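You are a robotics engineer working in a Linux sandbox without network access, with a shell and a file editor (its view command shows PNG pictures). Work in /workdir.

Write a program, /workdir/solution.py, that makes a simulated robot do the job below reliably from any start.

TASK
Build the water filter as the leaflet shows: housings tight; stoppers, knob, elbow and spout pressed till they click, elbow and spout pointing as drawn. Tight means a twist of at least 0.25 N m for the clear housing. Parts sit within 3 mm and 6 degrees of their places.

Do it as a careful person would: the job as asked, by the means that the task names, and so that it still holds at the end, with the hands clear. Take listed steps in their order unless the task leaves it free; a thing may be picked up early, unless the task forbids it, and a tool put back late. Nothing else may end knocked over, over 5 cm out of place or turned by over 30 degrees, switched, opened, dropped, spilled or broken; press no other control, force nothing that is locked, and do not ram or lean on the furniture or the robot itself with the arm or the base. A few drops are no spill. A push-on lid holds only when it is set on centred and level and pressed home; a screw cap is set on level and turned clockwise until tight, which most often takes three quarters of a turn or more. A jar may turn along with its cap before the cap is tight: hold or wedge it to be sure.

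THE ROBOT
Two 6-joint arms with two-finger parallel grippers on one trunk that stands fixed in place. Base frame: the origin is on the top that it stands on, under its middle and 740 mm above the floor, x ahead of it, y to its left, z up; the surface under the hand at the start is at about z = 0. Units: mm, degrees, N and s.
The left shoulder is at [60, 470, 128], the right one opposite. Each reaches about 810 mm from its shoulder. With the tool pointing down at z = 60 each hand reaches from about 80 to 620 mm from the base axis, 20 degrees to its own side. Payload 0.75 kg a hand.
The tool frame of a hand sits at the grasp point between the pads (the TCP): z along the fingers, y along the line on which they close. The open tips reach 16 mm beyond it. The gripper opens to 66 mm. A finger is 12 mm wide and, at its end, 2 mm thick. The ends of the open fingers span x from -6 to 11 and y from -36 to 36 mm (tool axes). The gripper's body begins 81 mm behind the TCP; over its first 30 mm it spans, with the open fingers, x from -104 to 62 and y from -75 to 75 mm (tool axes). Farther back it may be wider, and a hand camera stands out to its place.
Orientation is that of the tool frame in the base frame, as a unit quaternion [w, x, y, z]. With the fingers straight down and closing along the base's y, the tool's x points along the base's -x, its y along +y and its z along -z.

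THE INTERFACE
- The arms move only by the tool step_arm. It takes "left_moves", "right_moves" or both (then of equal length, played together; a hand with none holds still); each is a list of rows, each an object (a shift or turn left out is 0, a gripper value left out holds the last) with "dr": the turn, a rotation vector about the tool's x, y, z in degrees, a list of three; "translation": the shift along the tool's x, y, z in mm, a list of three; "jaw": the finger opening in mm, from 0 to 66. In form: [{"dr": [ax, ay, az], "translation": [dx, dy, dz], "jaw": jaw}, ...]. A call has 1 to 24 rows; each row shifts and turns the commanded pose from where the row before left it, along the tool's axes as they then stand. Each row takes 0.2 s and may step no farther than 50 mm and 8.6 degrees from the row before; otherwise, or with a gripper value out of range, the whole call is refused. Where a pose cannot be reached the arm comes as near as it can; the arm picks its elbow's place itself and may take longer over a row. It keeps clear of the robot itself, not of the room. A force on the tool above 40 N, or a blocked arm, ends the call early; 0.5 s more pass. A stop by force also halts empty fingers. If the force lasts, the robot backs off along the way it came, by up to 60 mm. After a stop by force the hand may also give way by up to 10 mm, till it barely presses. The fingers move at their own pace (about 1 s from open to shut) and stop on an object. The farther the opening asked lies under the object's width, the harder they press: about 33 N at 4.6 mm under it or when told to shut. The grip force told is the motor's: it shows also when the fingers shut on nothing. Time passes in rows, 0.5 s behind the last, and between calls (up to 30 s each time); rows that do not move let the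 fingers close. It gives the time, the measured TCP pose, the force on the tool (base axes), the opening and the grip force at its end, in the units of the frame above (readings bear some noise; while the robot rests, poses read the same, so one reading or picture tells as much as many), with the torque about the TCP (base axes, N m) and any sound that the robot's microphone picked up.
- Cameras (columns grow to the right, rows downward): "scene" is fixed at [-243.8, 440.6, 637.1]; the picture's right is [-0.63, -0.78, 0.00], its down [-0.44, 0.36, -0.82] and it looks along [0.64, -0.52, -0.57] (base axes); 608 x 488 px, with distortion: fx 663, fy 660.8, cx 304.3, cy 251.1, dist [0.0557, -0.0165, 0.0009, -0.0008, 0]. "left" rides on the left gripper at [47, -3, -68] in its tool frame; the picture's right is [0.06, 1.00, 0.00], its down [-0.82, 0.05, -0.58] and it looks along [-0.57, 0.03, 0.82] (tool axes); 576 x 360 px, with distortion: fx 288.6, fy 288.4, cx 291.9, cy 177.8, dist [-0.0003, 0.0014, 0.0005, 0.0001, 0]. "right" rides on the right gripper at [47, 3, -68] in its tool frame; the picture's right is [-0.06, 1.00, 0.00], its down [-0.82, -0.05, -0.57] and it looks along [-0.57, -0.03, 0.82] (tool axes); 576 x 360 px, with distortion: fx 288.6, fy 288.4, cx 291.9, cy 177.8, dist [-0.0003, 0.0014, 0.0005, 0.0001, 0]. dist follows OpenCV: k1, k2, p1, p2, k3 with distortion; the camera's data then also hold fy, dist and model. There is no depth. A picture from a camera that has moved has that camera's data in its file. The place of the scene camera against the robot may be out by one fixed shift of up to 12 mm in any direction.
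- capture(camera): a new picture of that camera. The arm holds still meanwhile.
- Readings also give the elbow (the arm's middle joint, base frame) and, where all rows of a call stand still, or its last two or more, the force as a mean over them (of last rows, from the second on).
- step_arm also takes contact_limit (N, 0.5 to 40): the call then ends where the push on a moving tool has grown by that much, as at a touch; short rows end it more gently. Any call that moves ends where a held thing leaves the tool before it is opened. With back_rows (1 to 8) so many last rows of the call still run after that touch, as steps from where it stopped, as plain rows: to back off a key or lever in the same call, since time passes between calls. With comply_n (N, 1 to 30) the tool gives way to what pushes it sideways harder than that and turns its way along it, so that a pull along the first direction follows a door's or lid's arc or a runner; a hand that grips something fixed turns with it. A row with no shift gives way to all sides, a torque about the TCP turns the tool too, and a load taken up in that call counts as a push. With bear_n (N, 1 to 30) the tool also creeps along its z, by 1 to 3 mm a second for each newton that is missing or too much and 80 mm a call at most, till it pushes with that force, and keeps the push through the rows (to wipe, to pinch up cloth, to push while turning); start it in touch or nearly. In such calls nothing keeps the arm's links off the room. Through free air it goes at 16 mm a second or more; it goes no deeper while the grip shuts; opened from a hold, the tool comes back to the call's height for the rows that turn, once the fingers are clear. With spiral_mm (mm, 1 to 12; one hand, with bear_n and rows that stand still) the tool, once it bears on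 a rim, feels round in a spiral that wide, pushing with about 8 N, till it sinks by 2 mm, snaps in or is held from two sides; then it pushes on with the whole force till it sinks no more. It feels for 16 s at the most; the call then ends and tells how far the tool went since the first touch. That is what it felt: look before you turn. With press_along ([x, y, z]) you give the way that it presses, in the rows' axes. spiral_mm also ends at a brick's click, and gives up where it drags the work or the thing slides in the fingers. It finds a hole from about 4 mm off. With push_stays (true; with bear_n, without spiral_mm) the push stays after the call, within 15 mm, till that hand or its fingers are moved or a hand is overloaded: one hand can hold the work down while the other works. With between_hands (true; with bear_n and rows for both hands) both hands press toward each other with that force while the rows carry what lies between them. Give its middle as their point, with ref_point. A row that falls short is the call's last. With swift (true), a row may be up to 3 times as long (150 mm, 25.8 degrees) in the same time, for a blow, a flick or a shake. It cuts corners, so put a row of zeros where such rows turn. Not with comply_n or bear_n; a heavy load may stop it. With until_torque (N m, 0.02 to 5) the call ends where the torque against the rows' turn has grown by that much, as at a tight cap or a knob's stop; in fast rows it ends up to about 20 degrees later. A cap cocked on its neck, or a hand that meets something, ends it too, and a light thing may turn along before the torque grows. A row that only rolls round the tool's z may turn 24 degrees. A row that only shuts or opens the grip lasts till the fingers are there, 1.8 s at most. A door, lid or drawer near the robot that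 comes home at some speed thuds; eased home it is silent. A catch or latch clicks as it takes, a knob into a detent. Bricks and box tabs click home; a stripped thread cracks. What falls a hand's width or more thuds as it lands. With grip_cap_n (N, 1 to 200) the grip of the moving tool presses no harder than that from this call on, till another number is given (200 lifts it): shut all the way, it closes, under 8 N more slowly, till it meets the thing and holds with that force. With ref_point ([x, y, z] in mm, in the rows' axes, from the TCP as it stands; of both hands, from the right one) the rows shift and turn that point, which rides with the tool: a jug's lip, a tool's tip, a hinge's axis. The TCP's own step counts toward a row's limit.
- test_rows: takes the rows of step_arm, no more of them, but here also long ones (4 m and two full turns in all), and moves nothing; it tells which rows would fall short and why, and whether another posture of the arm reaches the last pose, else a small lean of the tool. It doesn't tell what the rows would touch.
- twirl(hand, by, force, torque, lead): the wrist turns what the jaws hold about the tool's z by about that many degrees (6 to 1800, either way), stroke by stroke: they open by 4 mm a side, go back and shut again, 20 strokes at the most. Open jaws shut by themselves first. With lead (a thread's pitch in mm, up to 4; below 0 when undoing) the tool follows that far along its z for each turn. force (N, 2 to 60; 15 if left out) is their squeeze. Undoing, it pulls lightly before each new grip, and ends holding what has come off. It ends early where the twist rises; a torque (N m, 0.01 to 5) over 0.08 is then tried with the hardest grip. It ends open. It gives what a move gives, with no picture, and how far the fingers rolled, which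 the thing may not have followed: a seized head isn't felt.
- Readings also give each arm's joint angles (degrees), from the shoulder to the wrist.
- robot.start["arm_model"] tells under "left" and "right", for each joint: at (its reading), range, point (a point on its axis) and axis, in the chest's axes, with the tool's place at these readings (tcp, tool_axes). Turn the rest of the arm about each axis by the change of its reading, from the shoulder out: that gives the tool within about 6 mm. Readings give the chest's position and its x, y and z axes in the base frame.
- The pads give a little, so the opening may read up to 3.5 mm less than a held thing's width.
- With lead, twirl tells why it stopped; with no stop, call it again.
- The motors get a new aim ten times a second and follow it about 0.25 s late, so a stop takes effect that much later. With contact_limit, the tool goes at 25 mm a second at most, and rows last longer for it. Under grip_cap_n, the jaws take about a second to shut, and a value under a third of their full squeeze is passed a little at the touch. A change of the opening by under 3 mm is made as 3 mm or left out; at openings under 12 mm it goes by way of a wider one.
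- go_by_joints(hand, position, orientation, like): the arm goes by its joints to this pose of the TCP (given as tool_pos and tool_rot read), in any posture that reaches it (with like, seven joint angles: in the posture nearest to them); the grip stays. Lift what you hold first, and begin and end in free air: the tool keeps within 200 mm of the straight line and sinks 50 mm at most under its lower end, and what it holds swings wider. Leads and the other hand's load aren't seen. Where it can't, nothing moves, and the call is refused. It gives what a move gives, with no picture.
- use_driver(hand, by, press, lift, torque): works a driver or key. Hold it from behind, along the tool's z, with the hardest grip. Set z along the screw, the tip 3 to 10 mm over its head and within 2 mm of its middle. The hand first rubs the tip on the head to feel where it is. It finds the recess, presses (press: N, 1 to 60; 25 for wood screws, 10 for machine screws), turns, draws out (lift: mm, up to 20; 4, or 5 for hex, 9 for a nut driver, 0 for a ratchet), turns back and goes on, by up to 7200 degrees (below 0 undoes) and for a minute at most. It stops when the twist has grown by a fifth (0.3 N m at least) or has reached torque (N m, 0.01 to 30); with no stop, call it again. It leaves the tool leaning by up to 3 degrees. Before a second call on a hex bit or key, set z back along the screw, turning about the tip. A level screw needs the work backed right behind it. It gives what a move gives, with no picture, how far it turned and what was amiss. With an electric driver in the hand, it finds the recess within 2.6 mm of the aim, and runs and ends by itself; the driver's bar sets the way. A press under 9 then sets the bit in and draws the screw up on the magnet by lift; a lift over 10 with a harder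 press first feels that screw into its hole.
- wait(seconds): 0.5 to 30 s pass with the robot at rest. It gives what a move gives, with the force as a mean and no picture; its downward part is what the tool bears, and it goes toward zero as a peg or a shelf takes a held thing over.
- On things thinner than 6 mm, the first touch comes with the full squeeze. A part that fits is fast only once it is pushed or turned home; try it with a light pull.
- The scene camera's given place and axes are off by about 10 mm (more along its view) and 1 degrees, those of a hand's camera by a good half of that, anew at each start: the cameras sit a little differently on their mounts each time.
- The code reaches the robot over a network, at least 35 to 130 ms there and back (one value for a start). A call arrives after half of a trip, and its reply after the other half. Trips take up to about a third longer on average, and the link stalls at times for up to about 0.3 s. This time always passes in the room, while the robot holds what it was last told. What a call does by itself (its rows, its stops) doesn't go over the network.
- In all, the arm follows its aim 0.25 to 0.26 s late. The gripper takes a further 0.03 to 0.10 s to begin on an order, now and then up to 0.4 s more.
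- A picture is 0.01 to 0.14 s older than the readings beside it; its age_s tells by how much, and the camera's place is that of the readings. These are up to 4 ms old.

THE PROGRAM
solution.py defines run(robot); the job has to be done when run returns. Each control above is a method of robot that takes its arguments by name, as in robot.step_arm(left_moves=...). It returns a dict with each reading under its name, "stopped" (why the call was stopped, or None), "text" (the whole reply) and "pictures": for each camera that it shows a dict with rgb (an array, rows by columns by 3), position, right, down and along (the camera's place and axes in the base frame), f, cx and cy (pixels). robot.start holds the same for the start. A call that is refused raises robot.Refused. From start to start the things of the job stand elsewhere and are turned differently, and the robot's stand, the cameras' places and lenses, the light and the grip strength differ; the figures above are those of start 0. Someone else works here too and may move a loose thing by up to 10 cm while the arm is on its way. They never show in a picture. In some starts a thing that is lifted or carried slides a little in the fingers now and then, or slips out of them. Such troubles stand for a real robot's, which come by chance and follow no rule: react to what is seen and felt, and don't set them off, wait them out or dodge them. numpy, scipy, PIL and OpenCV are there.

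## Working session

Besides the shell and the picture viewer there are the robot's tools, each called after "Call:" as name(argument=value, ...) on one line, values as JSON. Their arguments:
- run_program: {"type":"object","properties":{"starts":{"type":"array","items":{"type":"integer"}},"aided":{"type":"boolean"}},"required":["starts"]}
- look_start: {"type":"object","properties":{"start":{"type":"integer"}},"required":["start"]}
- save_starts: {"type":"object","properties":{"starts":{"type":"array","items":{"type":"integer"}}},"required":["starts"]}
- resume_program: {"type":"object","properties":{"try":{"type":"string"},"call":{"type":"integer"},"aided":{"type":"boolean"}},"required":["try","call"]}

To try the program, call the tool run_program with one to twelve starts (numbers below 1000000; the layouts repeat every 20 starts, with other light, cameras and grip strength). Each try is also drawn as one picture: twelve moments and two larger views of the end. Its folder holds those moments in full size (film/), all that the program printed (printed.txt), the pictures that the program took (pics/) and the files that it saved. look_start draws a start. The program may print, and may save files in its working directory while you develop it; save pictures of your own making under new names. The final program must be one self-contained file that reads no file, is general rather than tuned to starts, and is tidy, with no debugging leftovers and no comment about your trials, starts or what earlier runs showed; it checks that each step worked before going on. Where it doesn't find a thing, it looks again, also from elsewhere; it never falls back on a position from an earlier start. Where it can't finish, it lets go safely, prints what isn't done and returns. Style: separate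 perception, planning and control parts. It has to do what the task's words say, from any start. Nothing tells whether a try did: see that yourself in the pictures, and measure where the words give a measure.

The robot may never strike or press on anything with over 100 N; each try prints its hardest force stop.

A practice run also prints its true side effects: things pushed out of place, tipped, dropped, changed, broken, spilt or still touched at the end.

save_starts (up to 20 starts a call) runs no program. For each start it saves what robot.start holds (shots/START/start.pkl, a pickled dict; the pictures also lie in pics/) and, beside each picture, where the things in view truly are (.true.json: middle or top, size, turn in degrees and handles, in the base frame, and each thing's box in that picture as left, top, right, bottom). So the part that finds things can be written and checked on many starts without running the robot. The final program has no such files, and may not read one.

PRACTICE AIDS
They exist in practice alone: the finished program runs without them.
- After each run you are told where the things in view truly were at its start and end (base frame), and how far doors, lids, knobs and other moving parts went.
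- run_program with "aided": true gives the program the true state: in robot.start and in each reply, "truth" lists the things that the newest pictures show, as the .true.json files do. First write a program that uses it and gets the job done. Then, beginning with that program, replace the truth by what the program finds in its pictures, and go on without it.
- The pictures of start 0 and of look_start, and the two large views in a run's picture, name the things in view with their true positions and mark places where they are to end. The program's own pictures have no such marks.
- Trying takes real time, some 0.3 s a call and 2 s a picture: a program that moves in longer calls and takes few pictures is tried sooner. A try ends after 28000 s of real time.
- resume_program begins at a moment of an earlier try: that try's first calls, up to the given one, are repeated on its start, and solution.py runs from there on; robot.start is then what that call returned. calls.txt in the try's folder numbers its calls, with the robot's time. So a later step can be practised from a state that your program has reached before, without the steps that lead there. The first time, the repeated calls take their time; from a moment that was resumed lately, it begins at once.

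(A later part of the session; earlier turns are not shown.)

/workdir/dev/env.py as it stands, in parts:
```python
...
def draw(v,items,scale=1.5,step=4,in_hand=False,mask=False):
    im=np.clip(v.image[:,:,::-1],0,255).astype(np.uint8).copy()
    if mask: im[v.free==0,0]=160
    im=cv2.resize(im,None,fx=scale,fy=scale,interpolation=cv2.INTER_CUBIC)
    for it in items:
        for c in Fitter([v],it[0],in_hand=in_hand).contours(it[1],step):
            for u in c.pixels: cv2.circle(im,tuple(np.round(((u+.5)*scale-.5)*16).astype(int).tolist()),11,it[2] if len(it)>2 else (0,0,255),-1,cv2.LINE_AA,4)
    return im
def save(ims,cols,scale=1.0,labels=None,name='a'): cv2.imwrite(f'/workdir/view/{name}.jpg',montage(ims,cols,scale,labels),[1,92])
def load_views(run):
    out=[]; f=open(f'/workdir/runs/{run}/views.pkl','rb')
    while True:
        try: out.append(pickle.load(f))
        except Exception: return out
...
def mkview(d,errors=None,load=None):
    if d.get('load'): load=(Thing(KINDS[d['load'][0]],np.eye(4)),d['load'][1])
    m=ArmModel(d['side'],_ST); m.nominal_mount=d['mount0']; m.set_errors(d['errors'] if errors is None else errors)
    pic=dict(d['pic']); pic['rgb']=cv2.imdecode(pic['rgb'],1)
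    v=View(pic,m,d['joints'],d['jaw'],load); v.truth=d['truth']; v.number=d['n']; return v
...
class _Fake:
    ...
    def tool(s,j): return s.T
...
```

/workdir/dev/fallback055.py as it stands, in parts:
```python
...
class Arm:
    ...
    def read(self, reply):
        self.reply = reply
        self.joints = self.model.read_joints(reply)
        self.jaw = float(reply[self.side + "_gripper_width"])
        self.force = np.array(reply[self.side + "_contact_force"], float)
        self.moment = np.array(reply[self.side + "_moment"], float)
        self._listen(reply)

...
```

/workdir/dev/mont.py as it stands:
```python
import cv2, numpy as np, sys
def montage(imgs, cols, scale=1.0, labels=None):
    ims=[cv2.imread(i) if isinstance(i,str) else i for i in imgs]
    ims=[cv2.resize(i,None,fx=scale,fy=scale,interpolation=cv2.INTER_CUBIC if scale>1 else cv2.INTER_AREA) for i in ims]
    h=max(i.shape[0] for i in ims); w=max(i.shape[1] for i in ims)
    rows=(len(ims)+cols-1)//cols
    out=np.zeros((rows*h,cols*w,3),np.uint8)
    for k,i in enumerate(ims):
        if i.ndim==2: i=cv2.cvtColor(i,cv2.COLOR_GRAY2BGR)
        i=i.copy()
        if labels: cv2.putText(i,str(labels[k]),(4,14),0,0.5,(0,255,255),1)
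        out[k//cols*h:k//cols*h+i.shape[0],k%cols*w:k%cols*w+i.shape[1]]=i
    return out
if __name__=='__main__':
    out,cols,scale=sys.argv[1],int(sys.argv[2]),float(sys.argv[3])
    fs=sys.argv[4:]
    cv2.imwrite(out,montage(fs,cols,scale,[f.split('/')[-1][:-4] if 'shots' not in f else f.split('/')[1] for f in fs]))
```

```bash
cd /workdir && awk '/MOVE elbow/{f=1} f' runs/057_start268/log.txt | cut -c1-150 | grep -v "socket\|\[\]$" | tail -92; cat dev/show.py; sed -n 1,60p dev/env.py | cut -c1-220
```

```text
[809]   inhand v91 q1.05 n264 [ 0.   0.3 -0.1] [ 0.1 -0.1 -0.2]
[809]   lower BLOCKED [ 0.3  0.6 16. ] f [-1.8 -1.8  8.8]
[810] FAILURE Stopped('the spout does not go in') ['_bring', 'put']
[812]   inhand v92 q1.09 n261 [ 0.1 -0.1 -0. ] [-0.1 -0.1 -0.2]
[819]   bear 7.0 [344.6  24.3  53.7] f [-6.5 -5.2  7.7]
[820]   inhand v93 q1.06 n262 [-0.2  0.1 -0.1] [-0.   0.1 -0.4]
[820]   lower BLOCKED [-1.1 -0.  15.6] f [-6.5 -5.2  7.7]
[822]   inhand v94 q1.11 n262 [-0.1  0.  -0.1] [ 0.   0.  -0.1]
[832]   bear 7.0 [345.6  24.4  53.5] f [2.7 2.2 9.8]
[833]   inhand v95 q1.07 n264 [-0.1  0.2 -0.3] [-0.2 -0.2  0.2]
[833]   lower BLOCKED [-0.1  0.4 15.3] f [2.7 2.2 9.8]
[835]   inhand v96 q1.10 n263 [-0.1 -0.1 -0.1] [-0.2 -0.   0.4]
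[841]   bear 7.0 [349.   25.2  52.9] f [-5.7 -4.2  7.5]
[842]   inhand v97 q1.08 n262 [ 0.2 -0.2  0.3] [ 0.1  0.  -0. ]
[842]   lower BLOCKED [ 1.1  1.1 15.3] f [-5.7 -4.2  7.5]
[844]   inhand v98 q1.10 n261 [ 0.1 -0.1  0. ] [-0.  -0.1  0. ]
[852]   bear 7.0 [343.7  24.6  53.5] f [-7.9 -7.2  7.6]
[853]   inhand v99 q1.06 n265 [-0.   0.2 -0.1] [ 0.  -0.1  0. ]
[853]   lower BLOCKED [ 0.6  0.6 15.3] f [-7.9 -7.2  7.6]
[855]   inhand v100 q1.08 n261 [ 0.2 -0.2  0.3] [ 0.1  0.1 -0.2]
[863]   bear 7.0 [345.9  26.6  53.6] f [-6.7 -4.8  5.4]
[864]   inhand v101 q1.12 n261 [-0.1  0.1  0.1] [ 0.1  0.1 -0.1]
[864]   lower BLOCKED [ 0.2  0.1 15.7] f [-6.7 -4.8  5.4]
[866]   inhand v102 q1.12 n263 [0.1 0.  0.1] [ 0.1  0.  -0.1]
[877]   bear 7.0 [346.   22.5  53.8] f [-4.3 -4.2  9.6]
[878]   inhand v103 q1.05 n267 [-0.3  0.2 -0.1] [-0.   0.2 -0.3]
[878]   lower BLOCKED [ 0.1  1.2 15.8] f [-4.3 -4.2  9.6]
[888]   bear 7.0 [346.1  25.7  53.6] f [-1.4  0.2  8.1]
[889]   inhand v104 q1.09 n264 [ 0.1 -0.5  0.2] [-0.2  0.1 -0.3]
[889]   lower BLOCKED [ 1.   1.4 21.7] f [-1.4  0.2  8.1]
[899] EXAMINE False spout [387.2  35.4 127.6] y-166 t0 
[899] SEARCH spout [387.2  35.4 127.6] y-166 t0 
[907]   find v110 r110 base ['0.83  [321.4 -94.4  33.5] y-85 t0']
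[907]   find v110 r200.0 spout ['1.03  [355.1  76.2  11.1] y127 t84', '0.98  [253.5 -40.8 109.5] y-85 t5']
[915]   find v113 r30 spout ['1.02  [355.3  76.6  11.3] y127 t83']
[915] EXAMINE True spout [355.3  76.6  11.3] y127 t83 TRUE [353.  80.  11.] y128.0 t84
[923]   find v116 r30 right tray ['1.00  [ 396.4 -404.9    4.6] y179 t1']
[923] EXAMINE True right tray [ 396.4 -404.9    6.5] y179 t0 
[923] MOVE spout [355.3  76.6  11.3] y127 t83 left w9 lean40 cost18.3 -> [355.4  26.9  38. ] d0.0,16.0 1392s
[927]   track v117 q1.22 n335 [-0.7  0.3 -0.6] [-0.1 -0.2  0.2]
[934]   grip jaw 8.3 33.2 off [ 0.8  0.  -0.2] 
[939]   inhand v118 q1.15 n270 [-1.2  1.2 -1.8] [0.7 1.3 0.4]
[950]   bear 7.0 [350.   23.9  55.3] f [ 0.7 -6.1 16.3]
[951]   inhand v119 q1.10 n246 [-8.5 -0.2 -0.6] [2.2 9.2 1.4]
[951]   lower BLOCKED [-13.9  -2.9  16.6] f [ 0.7 -6.1 16.3]
[953]   inhand v120 q0.81 n267 [ 6.6 -6.1 -4.7] [-5.3 -5.8 -0.2]
[967]   inhand v121 q0.70 n275 [0.8 1.4 0.7] [ 0.5 -0.6 -0. ]
[967]   lower ok [-0.6  1.6  1.3] f [0.  0.8 6.7]
[971]   track v122 q0.13 n337 [-0.   0.9 -0. ] [0.1 0.  0.7]
[971]   put spout [313.4  30.2 112. ] y-5 t0 UNSURE 
[980] EXAMINE False spout [313.4  30.2 112. ] y-5 t0 
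[980] SEARCH spout [313.4  30.2 112. ] y-5 t0 
[987]   find v128 r200.0 spout ['1.19  [383.4  46.4  19.3] y-76 t68', '0.98  [247.2  11.1 128.7] y-85 t3']
[994]   find v131 r30 spout ['1.20  [383.9  47.   18.3] y-78 t69']
[994] EXAMINE True spout [383.9  47.   18.3] y-78 t69 
[1001]   find v134 r30 right tray ['0.96  [ 397.3 -404.5    6.8] y180 t0']
[1001] EXAMINE True right tray [ 397.3 -404.5    6.5] y180 t0 
[1001] MOVE spout [383.9  47.   18.3] y-78 t69 left w9 lean70 cost20.6 -> [355.3  26.4  38. ] d0.0,16.0 1543s
[1005]   track v135 q1.10 n255 [-0.5  0.7  0.4] [-0.1 -0.3  0.3]
[1011]   grip jaw 8.3 32.9 off [-0.5 -0.6  0.5] 
[1015]   inhand v136 q1.09 n307 [-0.8 -0.4 -1.5] [-0.7  0.5 -1.3]
[1026]   bear 7.0 [354.8  29.5  41.2] f [ 2.4 -3.4  4.7]
[1027]   bear 7.0 [355.3  29.6  36.4] f [ 0.1 -1.5  8.7]
[1028]   inhand v137 q1.08 n306 [ 0.  -1.1 -0.1] [-0.8 -0.1 -2.2]
[1028]   lower ok [-0.6  1.9 -1.5] f [ 0.1 -1.5  8.7]
[1032]   track v138 q0.97 n273 [-2.1 -4.3 -1.9] [-2.1 -1.9 -2.2]
[1032]   put spout [314.   30.2 111.8] y-5 t0 UNSURE 
[1042]   find v141 r30 spout ['1.21  [309.6  32.1 106. ] y-4 t4']
[1042] EXAMINE True spout [309.6  32.1 106. ] y-4 t4 
[1042] MOVE spout [309.6  32.1 106. ] y-4 t4 left w9 lean20 cost10.9 -> [355.9  26.6  34.3] d16.0,16.0 1616s
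[1047]   track v142 q1.25 n351 [-0.4  3.4 -0. ] [-0.5  0.1  2.9]
[1056]   grip jaw 8.3 32.8 off [-4.3 -1.  -7.4] 
[1061]   inhand v143 q1.24 n366 [ 0.4 -2.   1. ] [-1.3 -1.1 -0.3]
[1075]   bear 7.0 [354.1  29.4  36.1] f [ 2.3 -2.6  9.8]
[1075]   lower ok [0.  1.3 1.9] f [ 2.3 -2.6  9.8]
[1085]   rollfit v146 q0.87 n592 [-0.7 -0.3 -1.1] [ 0.2  0.1 -2.2]
[1085]   ROLL -2.11 TRUE [354. -11. 112.] y94.0 t0 TRUE [319. -91.  33.] y96.0 t0
[1096]   rollfit v149 q0.98 n629 [-0.5 -0.1 -0.9] [-0.4 -0.8  1.2]
[1096]   ROLL 1.33 TRUE [356. -11. 111.] y96.0 t0 TRUE [319. -91.  33.] y96.0 t0
[1103]   inhand v150 q1.14 n319 [ 0.2 -0.9  0.7] [1.4 0.7 1.3]
[1103] ANEW [ 1.7 -0.  -1.2  0.4 -1.9  1.3] 8.3
[1114]   rollfit v153 q0.96 n688 [-2.3  1.1 -1.4] [ 1.4  1.  -3. ]
[1114]   ROLL -1.5  TRUE [319. -91.  33.] y96.0 t0
[1126]   rollfit v156 q0.97 n669 [-1.7  1.6 -1.1] [ 2.   1.2 -1.2]
[1126]   ROLL -1.1  TRUE [319. -91.  33.] y96.0 t0
[1127] << heard: snap
[1127]   bear 12.0 [354.7  28.8  35.3] f [ 1.4 -1.8 15.6]
[1131]   track v157 q1.19 n434 [ 1.1 -1.2 -0. ] [-0.3 -0.1 -1. ]
[1131]   put spout [358.  -14.6 108.2] y94 t0 sure 
[1138]   find v160 r30 spout ['1.12  [357.5 -14.4 106.9] y94 t1']
[1138] EXAMINE True spout [357.9 -14.2 106.9] y94 t1 
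[1139] END 1779s cpu 292s views 161
exec(open('/workdir/dev/env.py').read())
D=load_views(sys.argv[1]); ns=[int(a) for a in sys.argv[4:]] or range(len(D)); ims=[]
for n in ns:
    d=D[n]; v=mkview(d); ims.append(draw(v,[(KINDS[d['load'][0]].solids,v.tool@d['load'][1])] if d['load'] else [],float(sys.argv[3]),5,True))
save(ims,int(sys.argv[2]),1,[f"{n} {D[n]['tag']}" for n in ns])
import glob, pickle, sys, json, time, os
os.environ['OPENBLAS_NUM_THREADS']='1'
sys.path.insert(0,'/workdir/dev')
for _f in sorted(glob.glob('/workdir/src/*.py')): exec(compile(open(_f).read(),_f,'exec'))
from mont import montage
np.set_printoptions(precision=2, suppress=True, linewidth=200)
def draw(v,items,scale=1.5,step=4,in_hand=False,mask=False):
    im=np.clip(v.image[:,:,::-1],0,255).astype(np.uint8).copy()
    if mask: im[v.free==0,0]=160
    im=cv2.resize(im,None,fx=scale,fy=scale,interpolation=cv2.INTER_CUBIC)
    for it in items:
        for c in Fitter([v],it[0],in_hand=in_hand).contours(it[1],step):
            for u in c.pixels: cv2.circle(im,tuple(np.round(((u+.5)*scale-.5)*16).astype(int).tolist()),11,it[2] if len(it)>2 else (0,0,255),-1,cv2.LINE_AA,4)
    return im
def save(ims,cols,scale=1.0,labels=None,name='a'): cv2.imwrite(f'/workdir/view/{name}.jpg',montage(ims,cols,scale,labels),[1,92])
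def load_views(run):
    out=[]; f=open(f'/workdir/runs/{run}/views.pkl','rb')
    while True:
        try: out.append(pickle.load(f))
        except Exception: return out
_ST=pickle.load(open('/workdir/shots/0/start.pkl','rb'))
def mkview(d,errors=None,load=None):
    if d.get('load'): load=(Thing(KINDS[d['load'][0]],np.eye(4)),d['load'][1])
    m=ArmModel(d['side'],_ST); m.nominal_mount=d['mount0']; m.set_errors(d['errors'] if errors is None else errors)
    pic=dict(d['pic']); pic['rgb']=cv2.imdecode(pic['rgb'],1)
    v=View(pic,m,d['joints'],d['jaw'],load); v.truth=d['truth']; v.number=d['n']; return v
def crop(v,items,centre,size,out=400,step=3,in_hand=False,flip=True):
    c=v.pixels(np.array([centre],float))[0]; d=apply(inverse(v.pose),centre)[2]; half=size/2*v.focal[0]/d; s=out/(2*half)
    sg=-1 if flip else 1
    M=np.array([[sg*s,0,out/2-sg*s*c[0]],[0,sg*s,out/2-sg*s*c[1]]])
    im=cv2.warpAffine(np.clip(v.image[:,:,::-1],0,255).astype(np.uint8),M,(out,out),flags=cv2.INTER_CUBIC)
    for it in items:
        for k in Fitter([v],it[0],in_hand=in_hand).contours(it[1],step):
            for u in k.pixels@M[:,:2].T+M[:,2]: cv2.circle(im,tuple(np.round(u*16).astype(int).tolist()),14,it[2] if len(it)>2 else (0,0,255),-1,cv2.LINE_AA,4)
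    return im
def strength(v,solids,T,px=1.5,blockers=()):
    cs=Fitter([v],solids,blockers).contours(T,px)
    if not cs: return np.zeros(0)
    c=cs[0]; return length(sample(v.slope_x,c.pixels)*c.normals[:,:1]+sample(v.slope_y,c.pixels)*c.normals[:,1:])
def tune(par,build,vts,keys,span=1.5,N=9):
    for k in keys:
        ds=np.linspace(-span,span,N); sc=[]
        for d in ds:
            S=build({**par,k:par[k]+d}); sc.append(np.mean(np.sqrt(np.concatenate([strength(v,S,T) for v,T in vts]))))
        i=int(np.clip(np.argmax(sc),1,N-2)); l,m,r=sc[i-1:i+2]
        par[k]=round(float(par[k]+ds[i]+np.clip(0.5*(l-r)/min(l-2*m+r,-1e-9),-1,1)*(ds[1]-ds[0])),2)
    return par
KINDS={k.name:k for k in list(globals().values())+CARTRIDGES if isinstance(k,Kind)}
def replayed(run):
    E,TH=pickle.load(open(f'/workdir/runs/{run}/replay.pkl','rb')); W=World()
    for n,p in TH:
        if KINDS[n].rests: W.add(KINDS[n],p)
    W.mark_explored(); return W,[mkview(d,E[d['side']=='right']) for d in load_views(run)]
def snap(run,call):
    f=open(f'/workdir/runs/{run}/snaps.pkl','rb')
    while (d:=pickle.load(f))[0]<call: pass
    W=World(); W.things=[]
    for n,p,m,s in [e for e in d[1] if e[0] in KINDS]: t=W.add(KINDS[n],p); t.mounted,t.sure=m,s
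    M=[ArmModel(s,_ST) for s in('left','right')]
    for m,s in zip(M,d[2]): m.nominal_mount=s['M']; m.set_errors(s['E'])
```

```bash
cd /workdir && awk -F'[][]' '$2>=690 && $2<=768' runs/057_start268/log.txt | cut -c1-150; python3 - <<'E'
exec(open('/workdir/dev/env.py').read())
D=load_views('057_start268'); ims=[]; L=[]
first=[d['n'] for d in D if d['load'] and d['load'][0]=='spout'][0]
for n in [first,first+1,118,136]:
    d=D[n]; v=mkview(d); B=[p for k,p in d['world'] if k=='base'][0]
    ims.append(draw(v,[(SPOUT.solids,v.tool@d['load'][1]),(BASE.solids,B,(0,255,0))],1.5,5,True)[::-1,::-1].copy()); L.append(str(n))
save(ims,2,1,L)
E
```

```text
[699]   bear 7.0 [ 375.3 -209.1   34.5] f [-2.4 -1.1  7.6]
[699]   lower ok [0.3 0.1 2.1] f [-2.4 -1.1  7.6]
[700]   rollfit v74 q1.34 n227 [-0.1  0.  -0. ] [-0.1  0.1 -0. ]
[700]   ROLL -0.08 TRUE [ 376. -213.   53.] y98.0 t1 TRUE [319. -92.  33.] y95.0 t0
[701]   bear 12.0 [ 375.2 -209.4   34.4] f [ 0.4  1.  12.8]
[702]   bear 17.0 [ 375.3 -209.5   34.2] f [ 0.9  0.8 18.2]
[703] << heard: snap
[703]   bear 22.0 [ 375.  -209.6   33.1] f [ 4.8  3.4 19.1]
[707]   track v75 q0.85 n129 [-0.1 -0.3  0.2] [ 0.  -0.   0.3]
[707]   put elbow [ 376.2 -218.6   50.5] y98 t0 sure TRUE [ 376. -213.   52.] y99.0 t0
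[716]   find v78 r30 elbow ['0.96  [ 375.9 -218.3   50.4] y98 t0']
[716]   socket 0.51 n464 [0.  0.5 0.2] [ 0.  -0.  -2.5]
[716] EXAMINE True elbow [ 375.9 -218.3   50.4] y98 t0 TRUE [ 376. -213.   52.] y99.0 t0
[716] MOVE spout [ 409.1 -449.    78.9] y-91 t4 right w9 lean40 cost13.0 -> [345.5  24.9  38. ] d16.0,16.0 1106s
[721]   track v79 q1.01 n345 [-0.   0.5 -0.8] [0.4 0.1 0.5]
[726]   grip jaw 8.3 32.8 off [-2.1  0.2 -1. ] TRUE [ 407. -446.   81.] y-90.0 t3
[732]   inhand v80 q1.01 n263 [-0.2  1.3  1. ] [ 0.3 -0.9  0. ]
[732]   socket 0.52 n54 [-0.1  1.   0.3] [ 0.   0.  -0.2]
[742]   bear 7.0 [345.1  25.7  54.2] f [-0.7  1.1  8.7]
[743]   inhand v81 q1.12 n264 [ 0.3 -0.3  0.2] [-0.3 -0.3 -0.2]
[743]   lower BLOCKED [-0.2  0.5 16.3] f [-0.7  1.1  8.7]
[745]   inhand v82 q1.08 n265 [-0.   0.2 -0.1] [ 0.1 -0.  -0.2]
[745]   socket 0.74 n67 [ 0.  -0.5 -0. ] [-0.   0.  -1.6]
[756]   bear 7.0 [347.3  25.2  53.8] f [1.3 2.8 9.8]
[757]   inhand v83 q1.10 n264 [ 0.1 -0.4  0.1] [-0.3 -0.  -0.4]
[757]   lower BLOCKED [ 1.8  0.4 16. ] f [1.3 2.8 9.8]
[759]   inhand v84 q1.06 n264 [ 0.1  0.1 -0. ] [ 0.  -0.1 -0.3]
[759]   socket 0.72 n67 [ 0.  -0.1 -0. ] [-0.   0.  -0.1]
```

```bash
cd /workdir && ls && wc -l src/*.py && cat src/n_handler.py
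```

```text
dev
pics
runs
shots
solution.py
src
start0
view
    99 src/a_geometry.py
   202 src/b_shapes.py
   158 src/c_parts.py
   100 src/d_kinematics.py
   300 src/e_vision.py
   103 src/f_calibration.py
   200 src/g_finder.py
   170 src/h_world.py
   368 src/i_planner.py
   161 src/k_arm.py
    69 src/l_rig.py
   188 src/m_scout.py
   354 src/n_handler.py
   180 src/o_job.py
  2652 total


# =============================================================================
# Control, part three: taking, setting, pressing and screwing.
# =============================================================================

PRESS_FORCES = (12, 17, 22, 26, 30, 33, 36, 38, 38, 38)
PECKS = [(0, 0), (0, 0), (2.5, 0), (-2.5, 0), (0, 2.5), (0, -2.5)]
RUN_DOWN_GRIP, TIGHTENING_GRIP = 13.0, 26.0
STIFF, TIGHT = 0.22, 0.38
TWIST_PER_DEGREE = 0.15


class Handler:
    """Does the planned moves. It looks and feels at each stage, and raises a Failure where one has not worked."""

    def __init__(self, rig, planner):
        self.rig, self.world, self.planner = rig, rig.world, planner

    def take(self, move):
        """Grips the part and lifts it free. In the outlet, fingers shut on the spout's collar would wedge it home."""
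        arm = self._grip(move, 7.0 * (move.thing.kind is SPOUT and self.world.floor(move.start[:3, 3]) == DECK))
        if move.thing.clicked:
            self._release(arm, arm.hold)
            raise Failure(f"the {move.thing.kind.name} is fast already")
        pose = arm.tool @ arm.in_hand
        way = pose[:3, 2] if pose[2, 2] > 0.98 else UP
        try:
            arm.glide(shift(*(move.source.depth + HOVER) * way) @ arm.model.tool(arm.goal), 8.0)
        except Stopped:
            self.let_go(arm)
            raise
        return arm

    def _grip(self, move, higher=0.0):
        thing, arm = move.thing, self._stand_off(move)
        fit = track(Fitter([arm.look()], thing.kind.solids, self.world.blockers(thing)), thing.kind, move.start)
        if fit.count > 25 and quality(thing.kind, fit) < LIKELY:
            raise Lost(thing)
        thing.pose = nearest_twin(thing.kind, fit.pose, move.start)
        if apart(thing.kind, thing.pose, move.start) > 4:
            thing.sure = False
            raise Failure(f"the {thing.kind.name} has moved")
        if not thing.mounted and thing.pose[2, 2] < 0.9:
            thing.pose[2, 3] += 0.7 * self.world.sunk(thing.kind, thing.pose)
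        arm.work = thing
        self._reach(arm, thing.pose @ shift(z=higher) @ move.hold.tool)
        self._close(arm, thing, move.hold)
        return arm

    def _close(self, arm, thing, hold):
        arm.set_jaw(0 if hold.pinch.grips else hold.pinch.width, thing.kind.grip)
        if not -4 < arm.jaw - hold.pinch.width < 1:
            thing.sure = False
            self._release(arm, hold)
            raise Failure(f"the fingers have missed the {thing.kind.name} or caught something with it")
        in_hand = inverse(arm.tool) @ thing.pose
        in_hand[1, 3] = inverse(hold.tool)[1, 3]
        arm.held, arm.hold = thing, copy.copy(hold)
        arm.hold.tool = inverse(in_hand)

    def _grip_anew(self, arm, hold):
        """Gets the planned hold on a part that is held too high to be pressed and now stands in its socket."""
        thing = arm.held
        arm.ease()
        thing.pose, thing.sure, arm.held = arm.tool @ arm.in_hand, False, None
        arm.set_jaw(hold.pinch.opening)
        arm.settle(thing.pose @ hold.tool, sideways=1.0, tries=4)
        self._close(arm, thing, hold)
        self._regard(arm, arm.look())

    def _stand_off(self, move):
        arm = self.rig.use(move.side)
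        self.rig.approach(arm, move.start @ move.hold.tool @ shift(z=-move.hold.retreat), move.hold.pinch.opening)
        return arm

    @staticmethod
    def _reach(arm, tool):
        """Lines the hand up and goes in along the fingers."""
        arm.settle(tool @ shift(z=min((inverse(tool) @ arm.tool)[2, 3] + 6, 0)), sideways=1.2, upward=3.0)
        arm.glide(tool @ shift(z=-5), 8.0)
        arm.settle(tool, sideways=1.0, tries=4)

    @staticmethod
    def _release(arm, hold):
        arm.held = None
        arm.set_jaw(hold.pinch.opening)
        for lean in grid_of((0, -4, 4), (0, -4, 4), [0]):
            with contextlib.suppress(NoWay):
                return arm.glide(arm.tool @ shift(z=-hold.retreat) @ turn(*lean), 10.0)
        raise NoWay(f"the {arm.side} hand cannot draw back")

    def put(self, arm, move, press=False):
        """Sets the held part in its place, presses it if asked and if the grasp allows, and lets go."""
        thing, hover = move.thing, shift(z=move.place.depth + HOVER)
        self.rig.travel(arm, arm.joints_for(hover @ move.end @ arm.hold.tool))
        for peck in PECKS:
            target = self._aim(arm, move)
            if self._lower(arm, shift(*peck) @ target, move.place) or thing.clicked:
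                break
            arm.glide(hover @ shift(z=-self._height(arm, target)) @ arm.tool, 8.0, learn=0.0)
        else:
            raise Stopped(f"the {thing.kind.name} does not go in")
        if press and arm.hold.pinch.presses:
            if thing.kind is SPOUT and (arm.hold.tool - move.hold.tool)[2, 3] > 3.5:
                self._point(arm, move, target)
                self._grip_anew(arm, move.hold)
            if self._point(arm, move, target):
                self._press(arm, target @ arm.hold.tool)
        if not thing.kind.drop:
            arm.ease()
        thing.pose = self.world.at_rest(CATCHER, target) if thing.kind is CATCHER else target
        self._release(arm, arm.hold)
        self._look_back(arm, thing)

    def let_go(self, arm):
        """Lowers the held part where it is until something bears it, and lets go."""
        thing, pose = arm.held, arm.tool @ arm.in_hand
        skin = apply(pose, thing.kind.skin)
        height = max(0.0, (skin[:, 2] - self.world.floor(skin)).min())
        place = Place(shift(z=-height) @ pose, depth=height)
        if not thing.clicked:
            with contextlib.suppress(Failure):
                self._lower(arm, place.pose, place)
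        thing.pose, thing.sure = arm.tool @ arm.in_hand, False
        self._release(arm, arm.hold)

    def _look_back(self, arm, thing):
        fit = track(Fitter([arm.look()], thing.kind.solids, self.world.blockers(thing)), thing.kind, thing.pose)
        thing.sure = quality(thing.kind, fit) > FOUND and apart(thing.kind, fit.pose, thing.pose) < 2.5
        if thing.sure:
            thing.pose = fit.pose

    def _aim(self, arm, move):
        """Looks at the held part and its socket, and gives the pose that the part is to reach."""
        view = arm.look()
        if not self._regard(arm, view) and move.place.sockets:
            raise NoWay(f"the {move.thing.kind.name} can't be made out in the fingers")
        target = self._find_seat([view], move.place.sockets, move.end, move.thing)
        tools = (shift(z=move.thing.kind.drop + 2) @ target @ arm.hold.tool)[None]
        joints = arm.joints_for(np.vstack([tools, tools @ shift(z=-arm.hold.retreat)]))
        if arm_gaps(self.world, arm.model, joints, hand_balls(arm.jaw), move.thing, False).min() < -3:
            raise NoWay(f"the {move.thing.kind.name} has shifted too far in the fingers")
        return target

    @staticmethod
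    def _regard(arm, view):
        """Measures how the held part sits in the fingers, and tells whether that could be seen."""
        fit = track_in_hand(view, 0.0 if arm.hold.pinch.steers else 3.0)
        seen = quality(arm.held.kind, fit) > LIKELY
        if seen:
            arm.hold.tool = inverse(nearest_twin(arm.held.kind, fit.pose, view.tool @ arm.in_hand)) @ view.tool
        return seen

    def _find_seat(self, views, sockets, seat, held=None):
        """The pose of a seat as these views show it. It keeps track of the base, which can slide."""
        change = np.eye(4)
        for socket in sockets:
            guess, solids = change @ socket.pose, socket.kind.solids
            if socket.kind in TRAYS:
                solids = [solid for solid in solids if solid not in TRAY_SOLIDS]
            fit = track_socket(Fitter(views, solids, self.world.blockers(socket, held)), guess, seat)
            if quality(socket.kind, fit) > FOUND:
                change = fit.pose @ inverse(socket.pose)
            elif socket.kind is BASE and fit.count > 80 and quality(BASE, fit) < LIKELY:
                raise Lost(socket)
            if socket.kind is BASE:
                slid = self.world.at_rest(BASE, change @ socket.pose) @ inverse(socket.pose)
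                self.world.move(socket, slid @ socket.pose)
                seat[:], change = slid @ seat, change @ inverse(slid)
        return change @ seat

    @staticmethod
    def _height(arm, target):
        return (arm.tool @ arm.in_hand)[2, 3] - target[2, 3]

    def _lower(self, arm, target, place):
        """Lowers the held part in short steps, and tells whether it has come down to its place.

        A stem that is half way in counts as down: if it is jammed, drawing it out would lift the tray or base.
        On a rack it is not pushed without need, lest it jam or click there.
        """
        kind, tool, foot = arm.held.kind, target @ arm.hold.tool, arm.in_hand[:3, 3]
        height = max(place.depth, kind.drop) + 6
        if self._height(arm, target) < height:
            arm.glide(shift(z=height + 4 - self._height(arm, target)) @ arm.tool, 8.0)
        arm.settle(shift(z=height) @ tool, foot, upward=2.5)
        while height > kind.drop and self._height(arm, target) < height + 5:
            height = max(kind.drop, height - (15 if 24 < height < place.depth - 16 else 4))
            arm.glide(shift(z=height) @ tool, 8.0, learn=0.3 * (height > min(place.depth - 2, 20)))
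        if kind.drop:
            return self._height(arm, target) < kind.drop + 7
        for force in [4.0] + [7.0] * 6:
            height = self._height(arm, target)
            if place.is_rack and height < 3:
                self._regard(arm, arm.look())
                return length((arm.tool @ arm.in_hand - target)[:3, 3]) < 7
            arm.bear(shift(z=height) @ tool, -force * UP, foot)
            if force > 4 and not -3 < self._height(arm, target) < height - 1.2:
                break
        if abs(self._height(arm, target) - kind.clicks) > 2.5:
            self._regard(arm, arm.look())
        height, play = self._height(arm, target) - kind.clicks, 3 if place.sockets else 6
        return -play - 6 * kind.clicks < height < max(play, kind.clicks * min(place.depth / 2 - 1, 7))

    def _point(self, arm, move, target):
        """Turns the held part in its socket until it points the way of the target, and tells whether it does."""
        if arm.hold.pinch.steers or not arm.held.kind.symmetry:
            return True
        for tolerance in (1.2, 1.5, 2.0, 2.0):
            roll = self._roll(arm, move, target)
            if roll is None or abs(roll) < tolerance or arm.held.clicked:
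                return roll is not None
            arm.hold.tool = turn(z=-roll) @ arm.hold.tool
            arm.bear(shift(z=self._height(arm, target)) @ target @ arm.hold.tool, -3 * UP, arm.in_hand[:3, 3])
        return False

    def _roll(self, arm, move, target):
        """How far the held part points off, if that can be seen. Only the other hand can see the spout's arch."""
        thing, off = arm.held, inverse(target) @ arm.tool @ arm.in_hand
        if thing.kind is SPOUT:
            with self.rig.holding_still(arm):
                views = self.rig.views_of(apply(target, SPOUT.skin), 230)
                target = self._find_seat(views, move.place.sockets, move.end, thing)
                fitter = Fitter(views, SPOUT.solids, self.world.blockers(thing))
        else:
            fitter = Fitter([arm.look()], thing.kind.solids, in_hand=True)
        fit = track_roll(fitter, thing.kind, target @ off)
        return turn_of(inverse(target) @ fit.pose)[2] if quality(thing.kind, fit) > FOUND else None

    @staticmethod
    def _press(arm, tool):
        """Pushes straight down the part's axis, harder and harder, until there is a click."""
        foot = arm.in_hand[:3, 3]
        start = apply(arm.tool, foot)
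        for force in PRESS_FORCES:
            sunk = start[2] - apply(arm.tool, foot)[2]
            if arm.work.clicked or sunk > 18 or length(arm.force) > 34:
                break
            with contextlib.suppress(Stopped):
                arm.bear(shift(*(start - sunk * UP - apply(tool, foot))) @ tool, -force * UP, foot)

    def press_home(self, thing):
        """Presses a part that stands loose in its socket."""
        with self._hand_at(self.planner.pressing_stance(thing)) as arm:
            self._press(arm, arm.tool)
            arm.ease()

    def steer(self, thing, seat):
        """Turns a part that stands loose in its socket, so that it points the way of its seat."""
        with self._hand_at(self.planner.steering_stance(thing)) as arm:
            if not thing.clicked:
                thing.pose = shift(*(thing.pose - seat)[:3, 3]) @ seat
                arm.glide(thing.pose @ arm.hold.tool, 3.0, learn=0.0)

    @contextlib.contextmanager
    def _hand_at(self, move):
        """Has the fingers at a part that stays where it is. A second go at it is made another way."""
        self.planner.shun(move)
        arm = self._grip(move)
        arm.held = None
        try:
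            yield arm
        finally:
            self._release(arm, arm.hold)
        self._look_back(arm, move.thing)

    def screw(self, thing, seat, angle):
        """Turns a housing clockwise by up to this angle, or back. It gives the angle where it got tight, if it did."""
        side, hold, first, stroke = self.planner.screw_stroke(thing)
        arm, first = self.rig.use(side), turn(z=first - stroke * (angle < 0))
        self.rig.approach(arm, shift(*thing.pose[:3, 3]) @ first @ hold.tool @ shift(z=-hold.retreat),
                          hold.pinch.opening)
        foot = shift(*self._find_seat([arm.look()], seat.sockets, seat.pose.copy())[:2, 3], thing.pose[2, 3])
        screwing = Screwing(arm, hold, foot @ first, np.sign(angle), stroke)
        try:
            self._reach(arm, screwing.tool_at(0.0))
            while True:
                arm.set_jaw(0, RUN_DOWN_GRIP if angle > 0 else TIGHTENING_GRIP)
                if abs(arm.jaw - hold.pinch.width) > 4:
                    raise Lost(thing)
                screwing.make_stroke()
                if screwing.tight or screwing.turned >= abs(angle):
                    return screwing.turned if screwing.tight else None
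                screwing.turn_back()
        finally:
            thing.pose = screwing.pose_at(screwing.yaw)
            self._release(arm, hold)


class Screwing:
    """The strokes of one hand on a housing. Yaw counts within a stroke; both it and turned grow in either sense.

    The base is loose and turns along at a twist not far above the wanted one. So the housing is run down
    with a grip that slips first, and the last of the twist is wound up in small steps.
    """

    def __init__(self, arm, hold, start, sense, stroke):
        self.arm, self.hold, self.start, self.sense, self.stroke = arm, hold, start, sense, stroke
        self.earlier, self.yaw, self.tight = 0.0, 0.0, False
        self.free_twists = [0.1]

    @property
    def turned(self):
        return self.earlier + self.yaw

    @property
    def twist(self):
        """The twist beyond what is read while the housing runs freely."""
        return self.arm.moment[2] - np.median(self.free_twists)

    def pose_at(self, yaw):
        sunk = min(self.sense * (self.earlier + yaw) * THREAD_PITCH / 360, THREAD_LENGTH)
        return shift(z=-sunk) @ self.start @ turn(z=-self.sense * yaw)

    def tool_at(self, yaw):
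        return self.pose_at(yaw) @ self.hold.tool

    def make_stroke(self):
        while self.yaw < self.stroke - 1 and not self.tight:
            try:
                self._turn_to(min(self.yaw + 84, self.stroke), **({"until_torque": STIFF} if self.sense > 0 else {}))
                stiff = self.twist > 0.7 * STIFF
                self.free_twists.append(min(self.arm.moment[2], STIFF))
            except Stiff:
                self.yaw -= turn_of(self.arm.tool @ inverse(self.tool_at(self.yaw)))[2]
                stiff = True
            if stiff:
                self._wind_up()

    def turn_back(self):
        self.arm.set_jaw(self.hold.pinch.opening + 3)
        poses = [self.pose_at(self.yaw) @ turn(z=self.sense * back) for back in np.linspace(0, self.yaw, 16)[1:]]
        self.arm.follow(self.arm.joints_for(poses @ self.hold.tool))
        self.earlier, self.yaw = self.turned, 0.0
        self.arm.settle(self.tool_at(0.0), sideways=0.8, upward=3.0)

    def _turn_to(self, yaw, **options):
        way = np.linspace(self.yaw, yaw, 1 + int(np.ceil((yaw - self.yaw) / 7.1)))[1:]
        tools = shift(z=-self.sense) @ np.array([self.tool_at(step) for step in way])
        self.arm.follow(self.arm.joints_for(tools), 12.0, learn=0.0, **options)
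        self.yaw = yaw

    def _wind_up(self):
        """The housing is tight once the twist is there, or stays near that while the base or the fingers slip."""
        self.arm.set_jaw(0, TIGHTENING_GRIP)
        twists = [0.0]
        while self.yaw < self.stroke + 2 and len(twists) < (8 if twists[-1] < STIFF / 2 else 14):
            self._turn_to(self.yaw + np.clip((1.1 * TIGHT - self.twist) / TWIST_PER_DEGREE, 1.0, 3.0))
            twists.append(self.twist)
            self.tight = twists[-1] > TIGHT or min(twists[-4:]) > 0.75 * TIGHT
            if self.tight:
                return
        self.arm.set_jaw(0, RUN_DOWN_GRIP)
```

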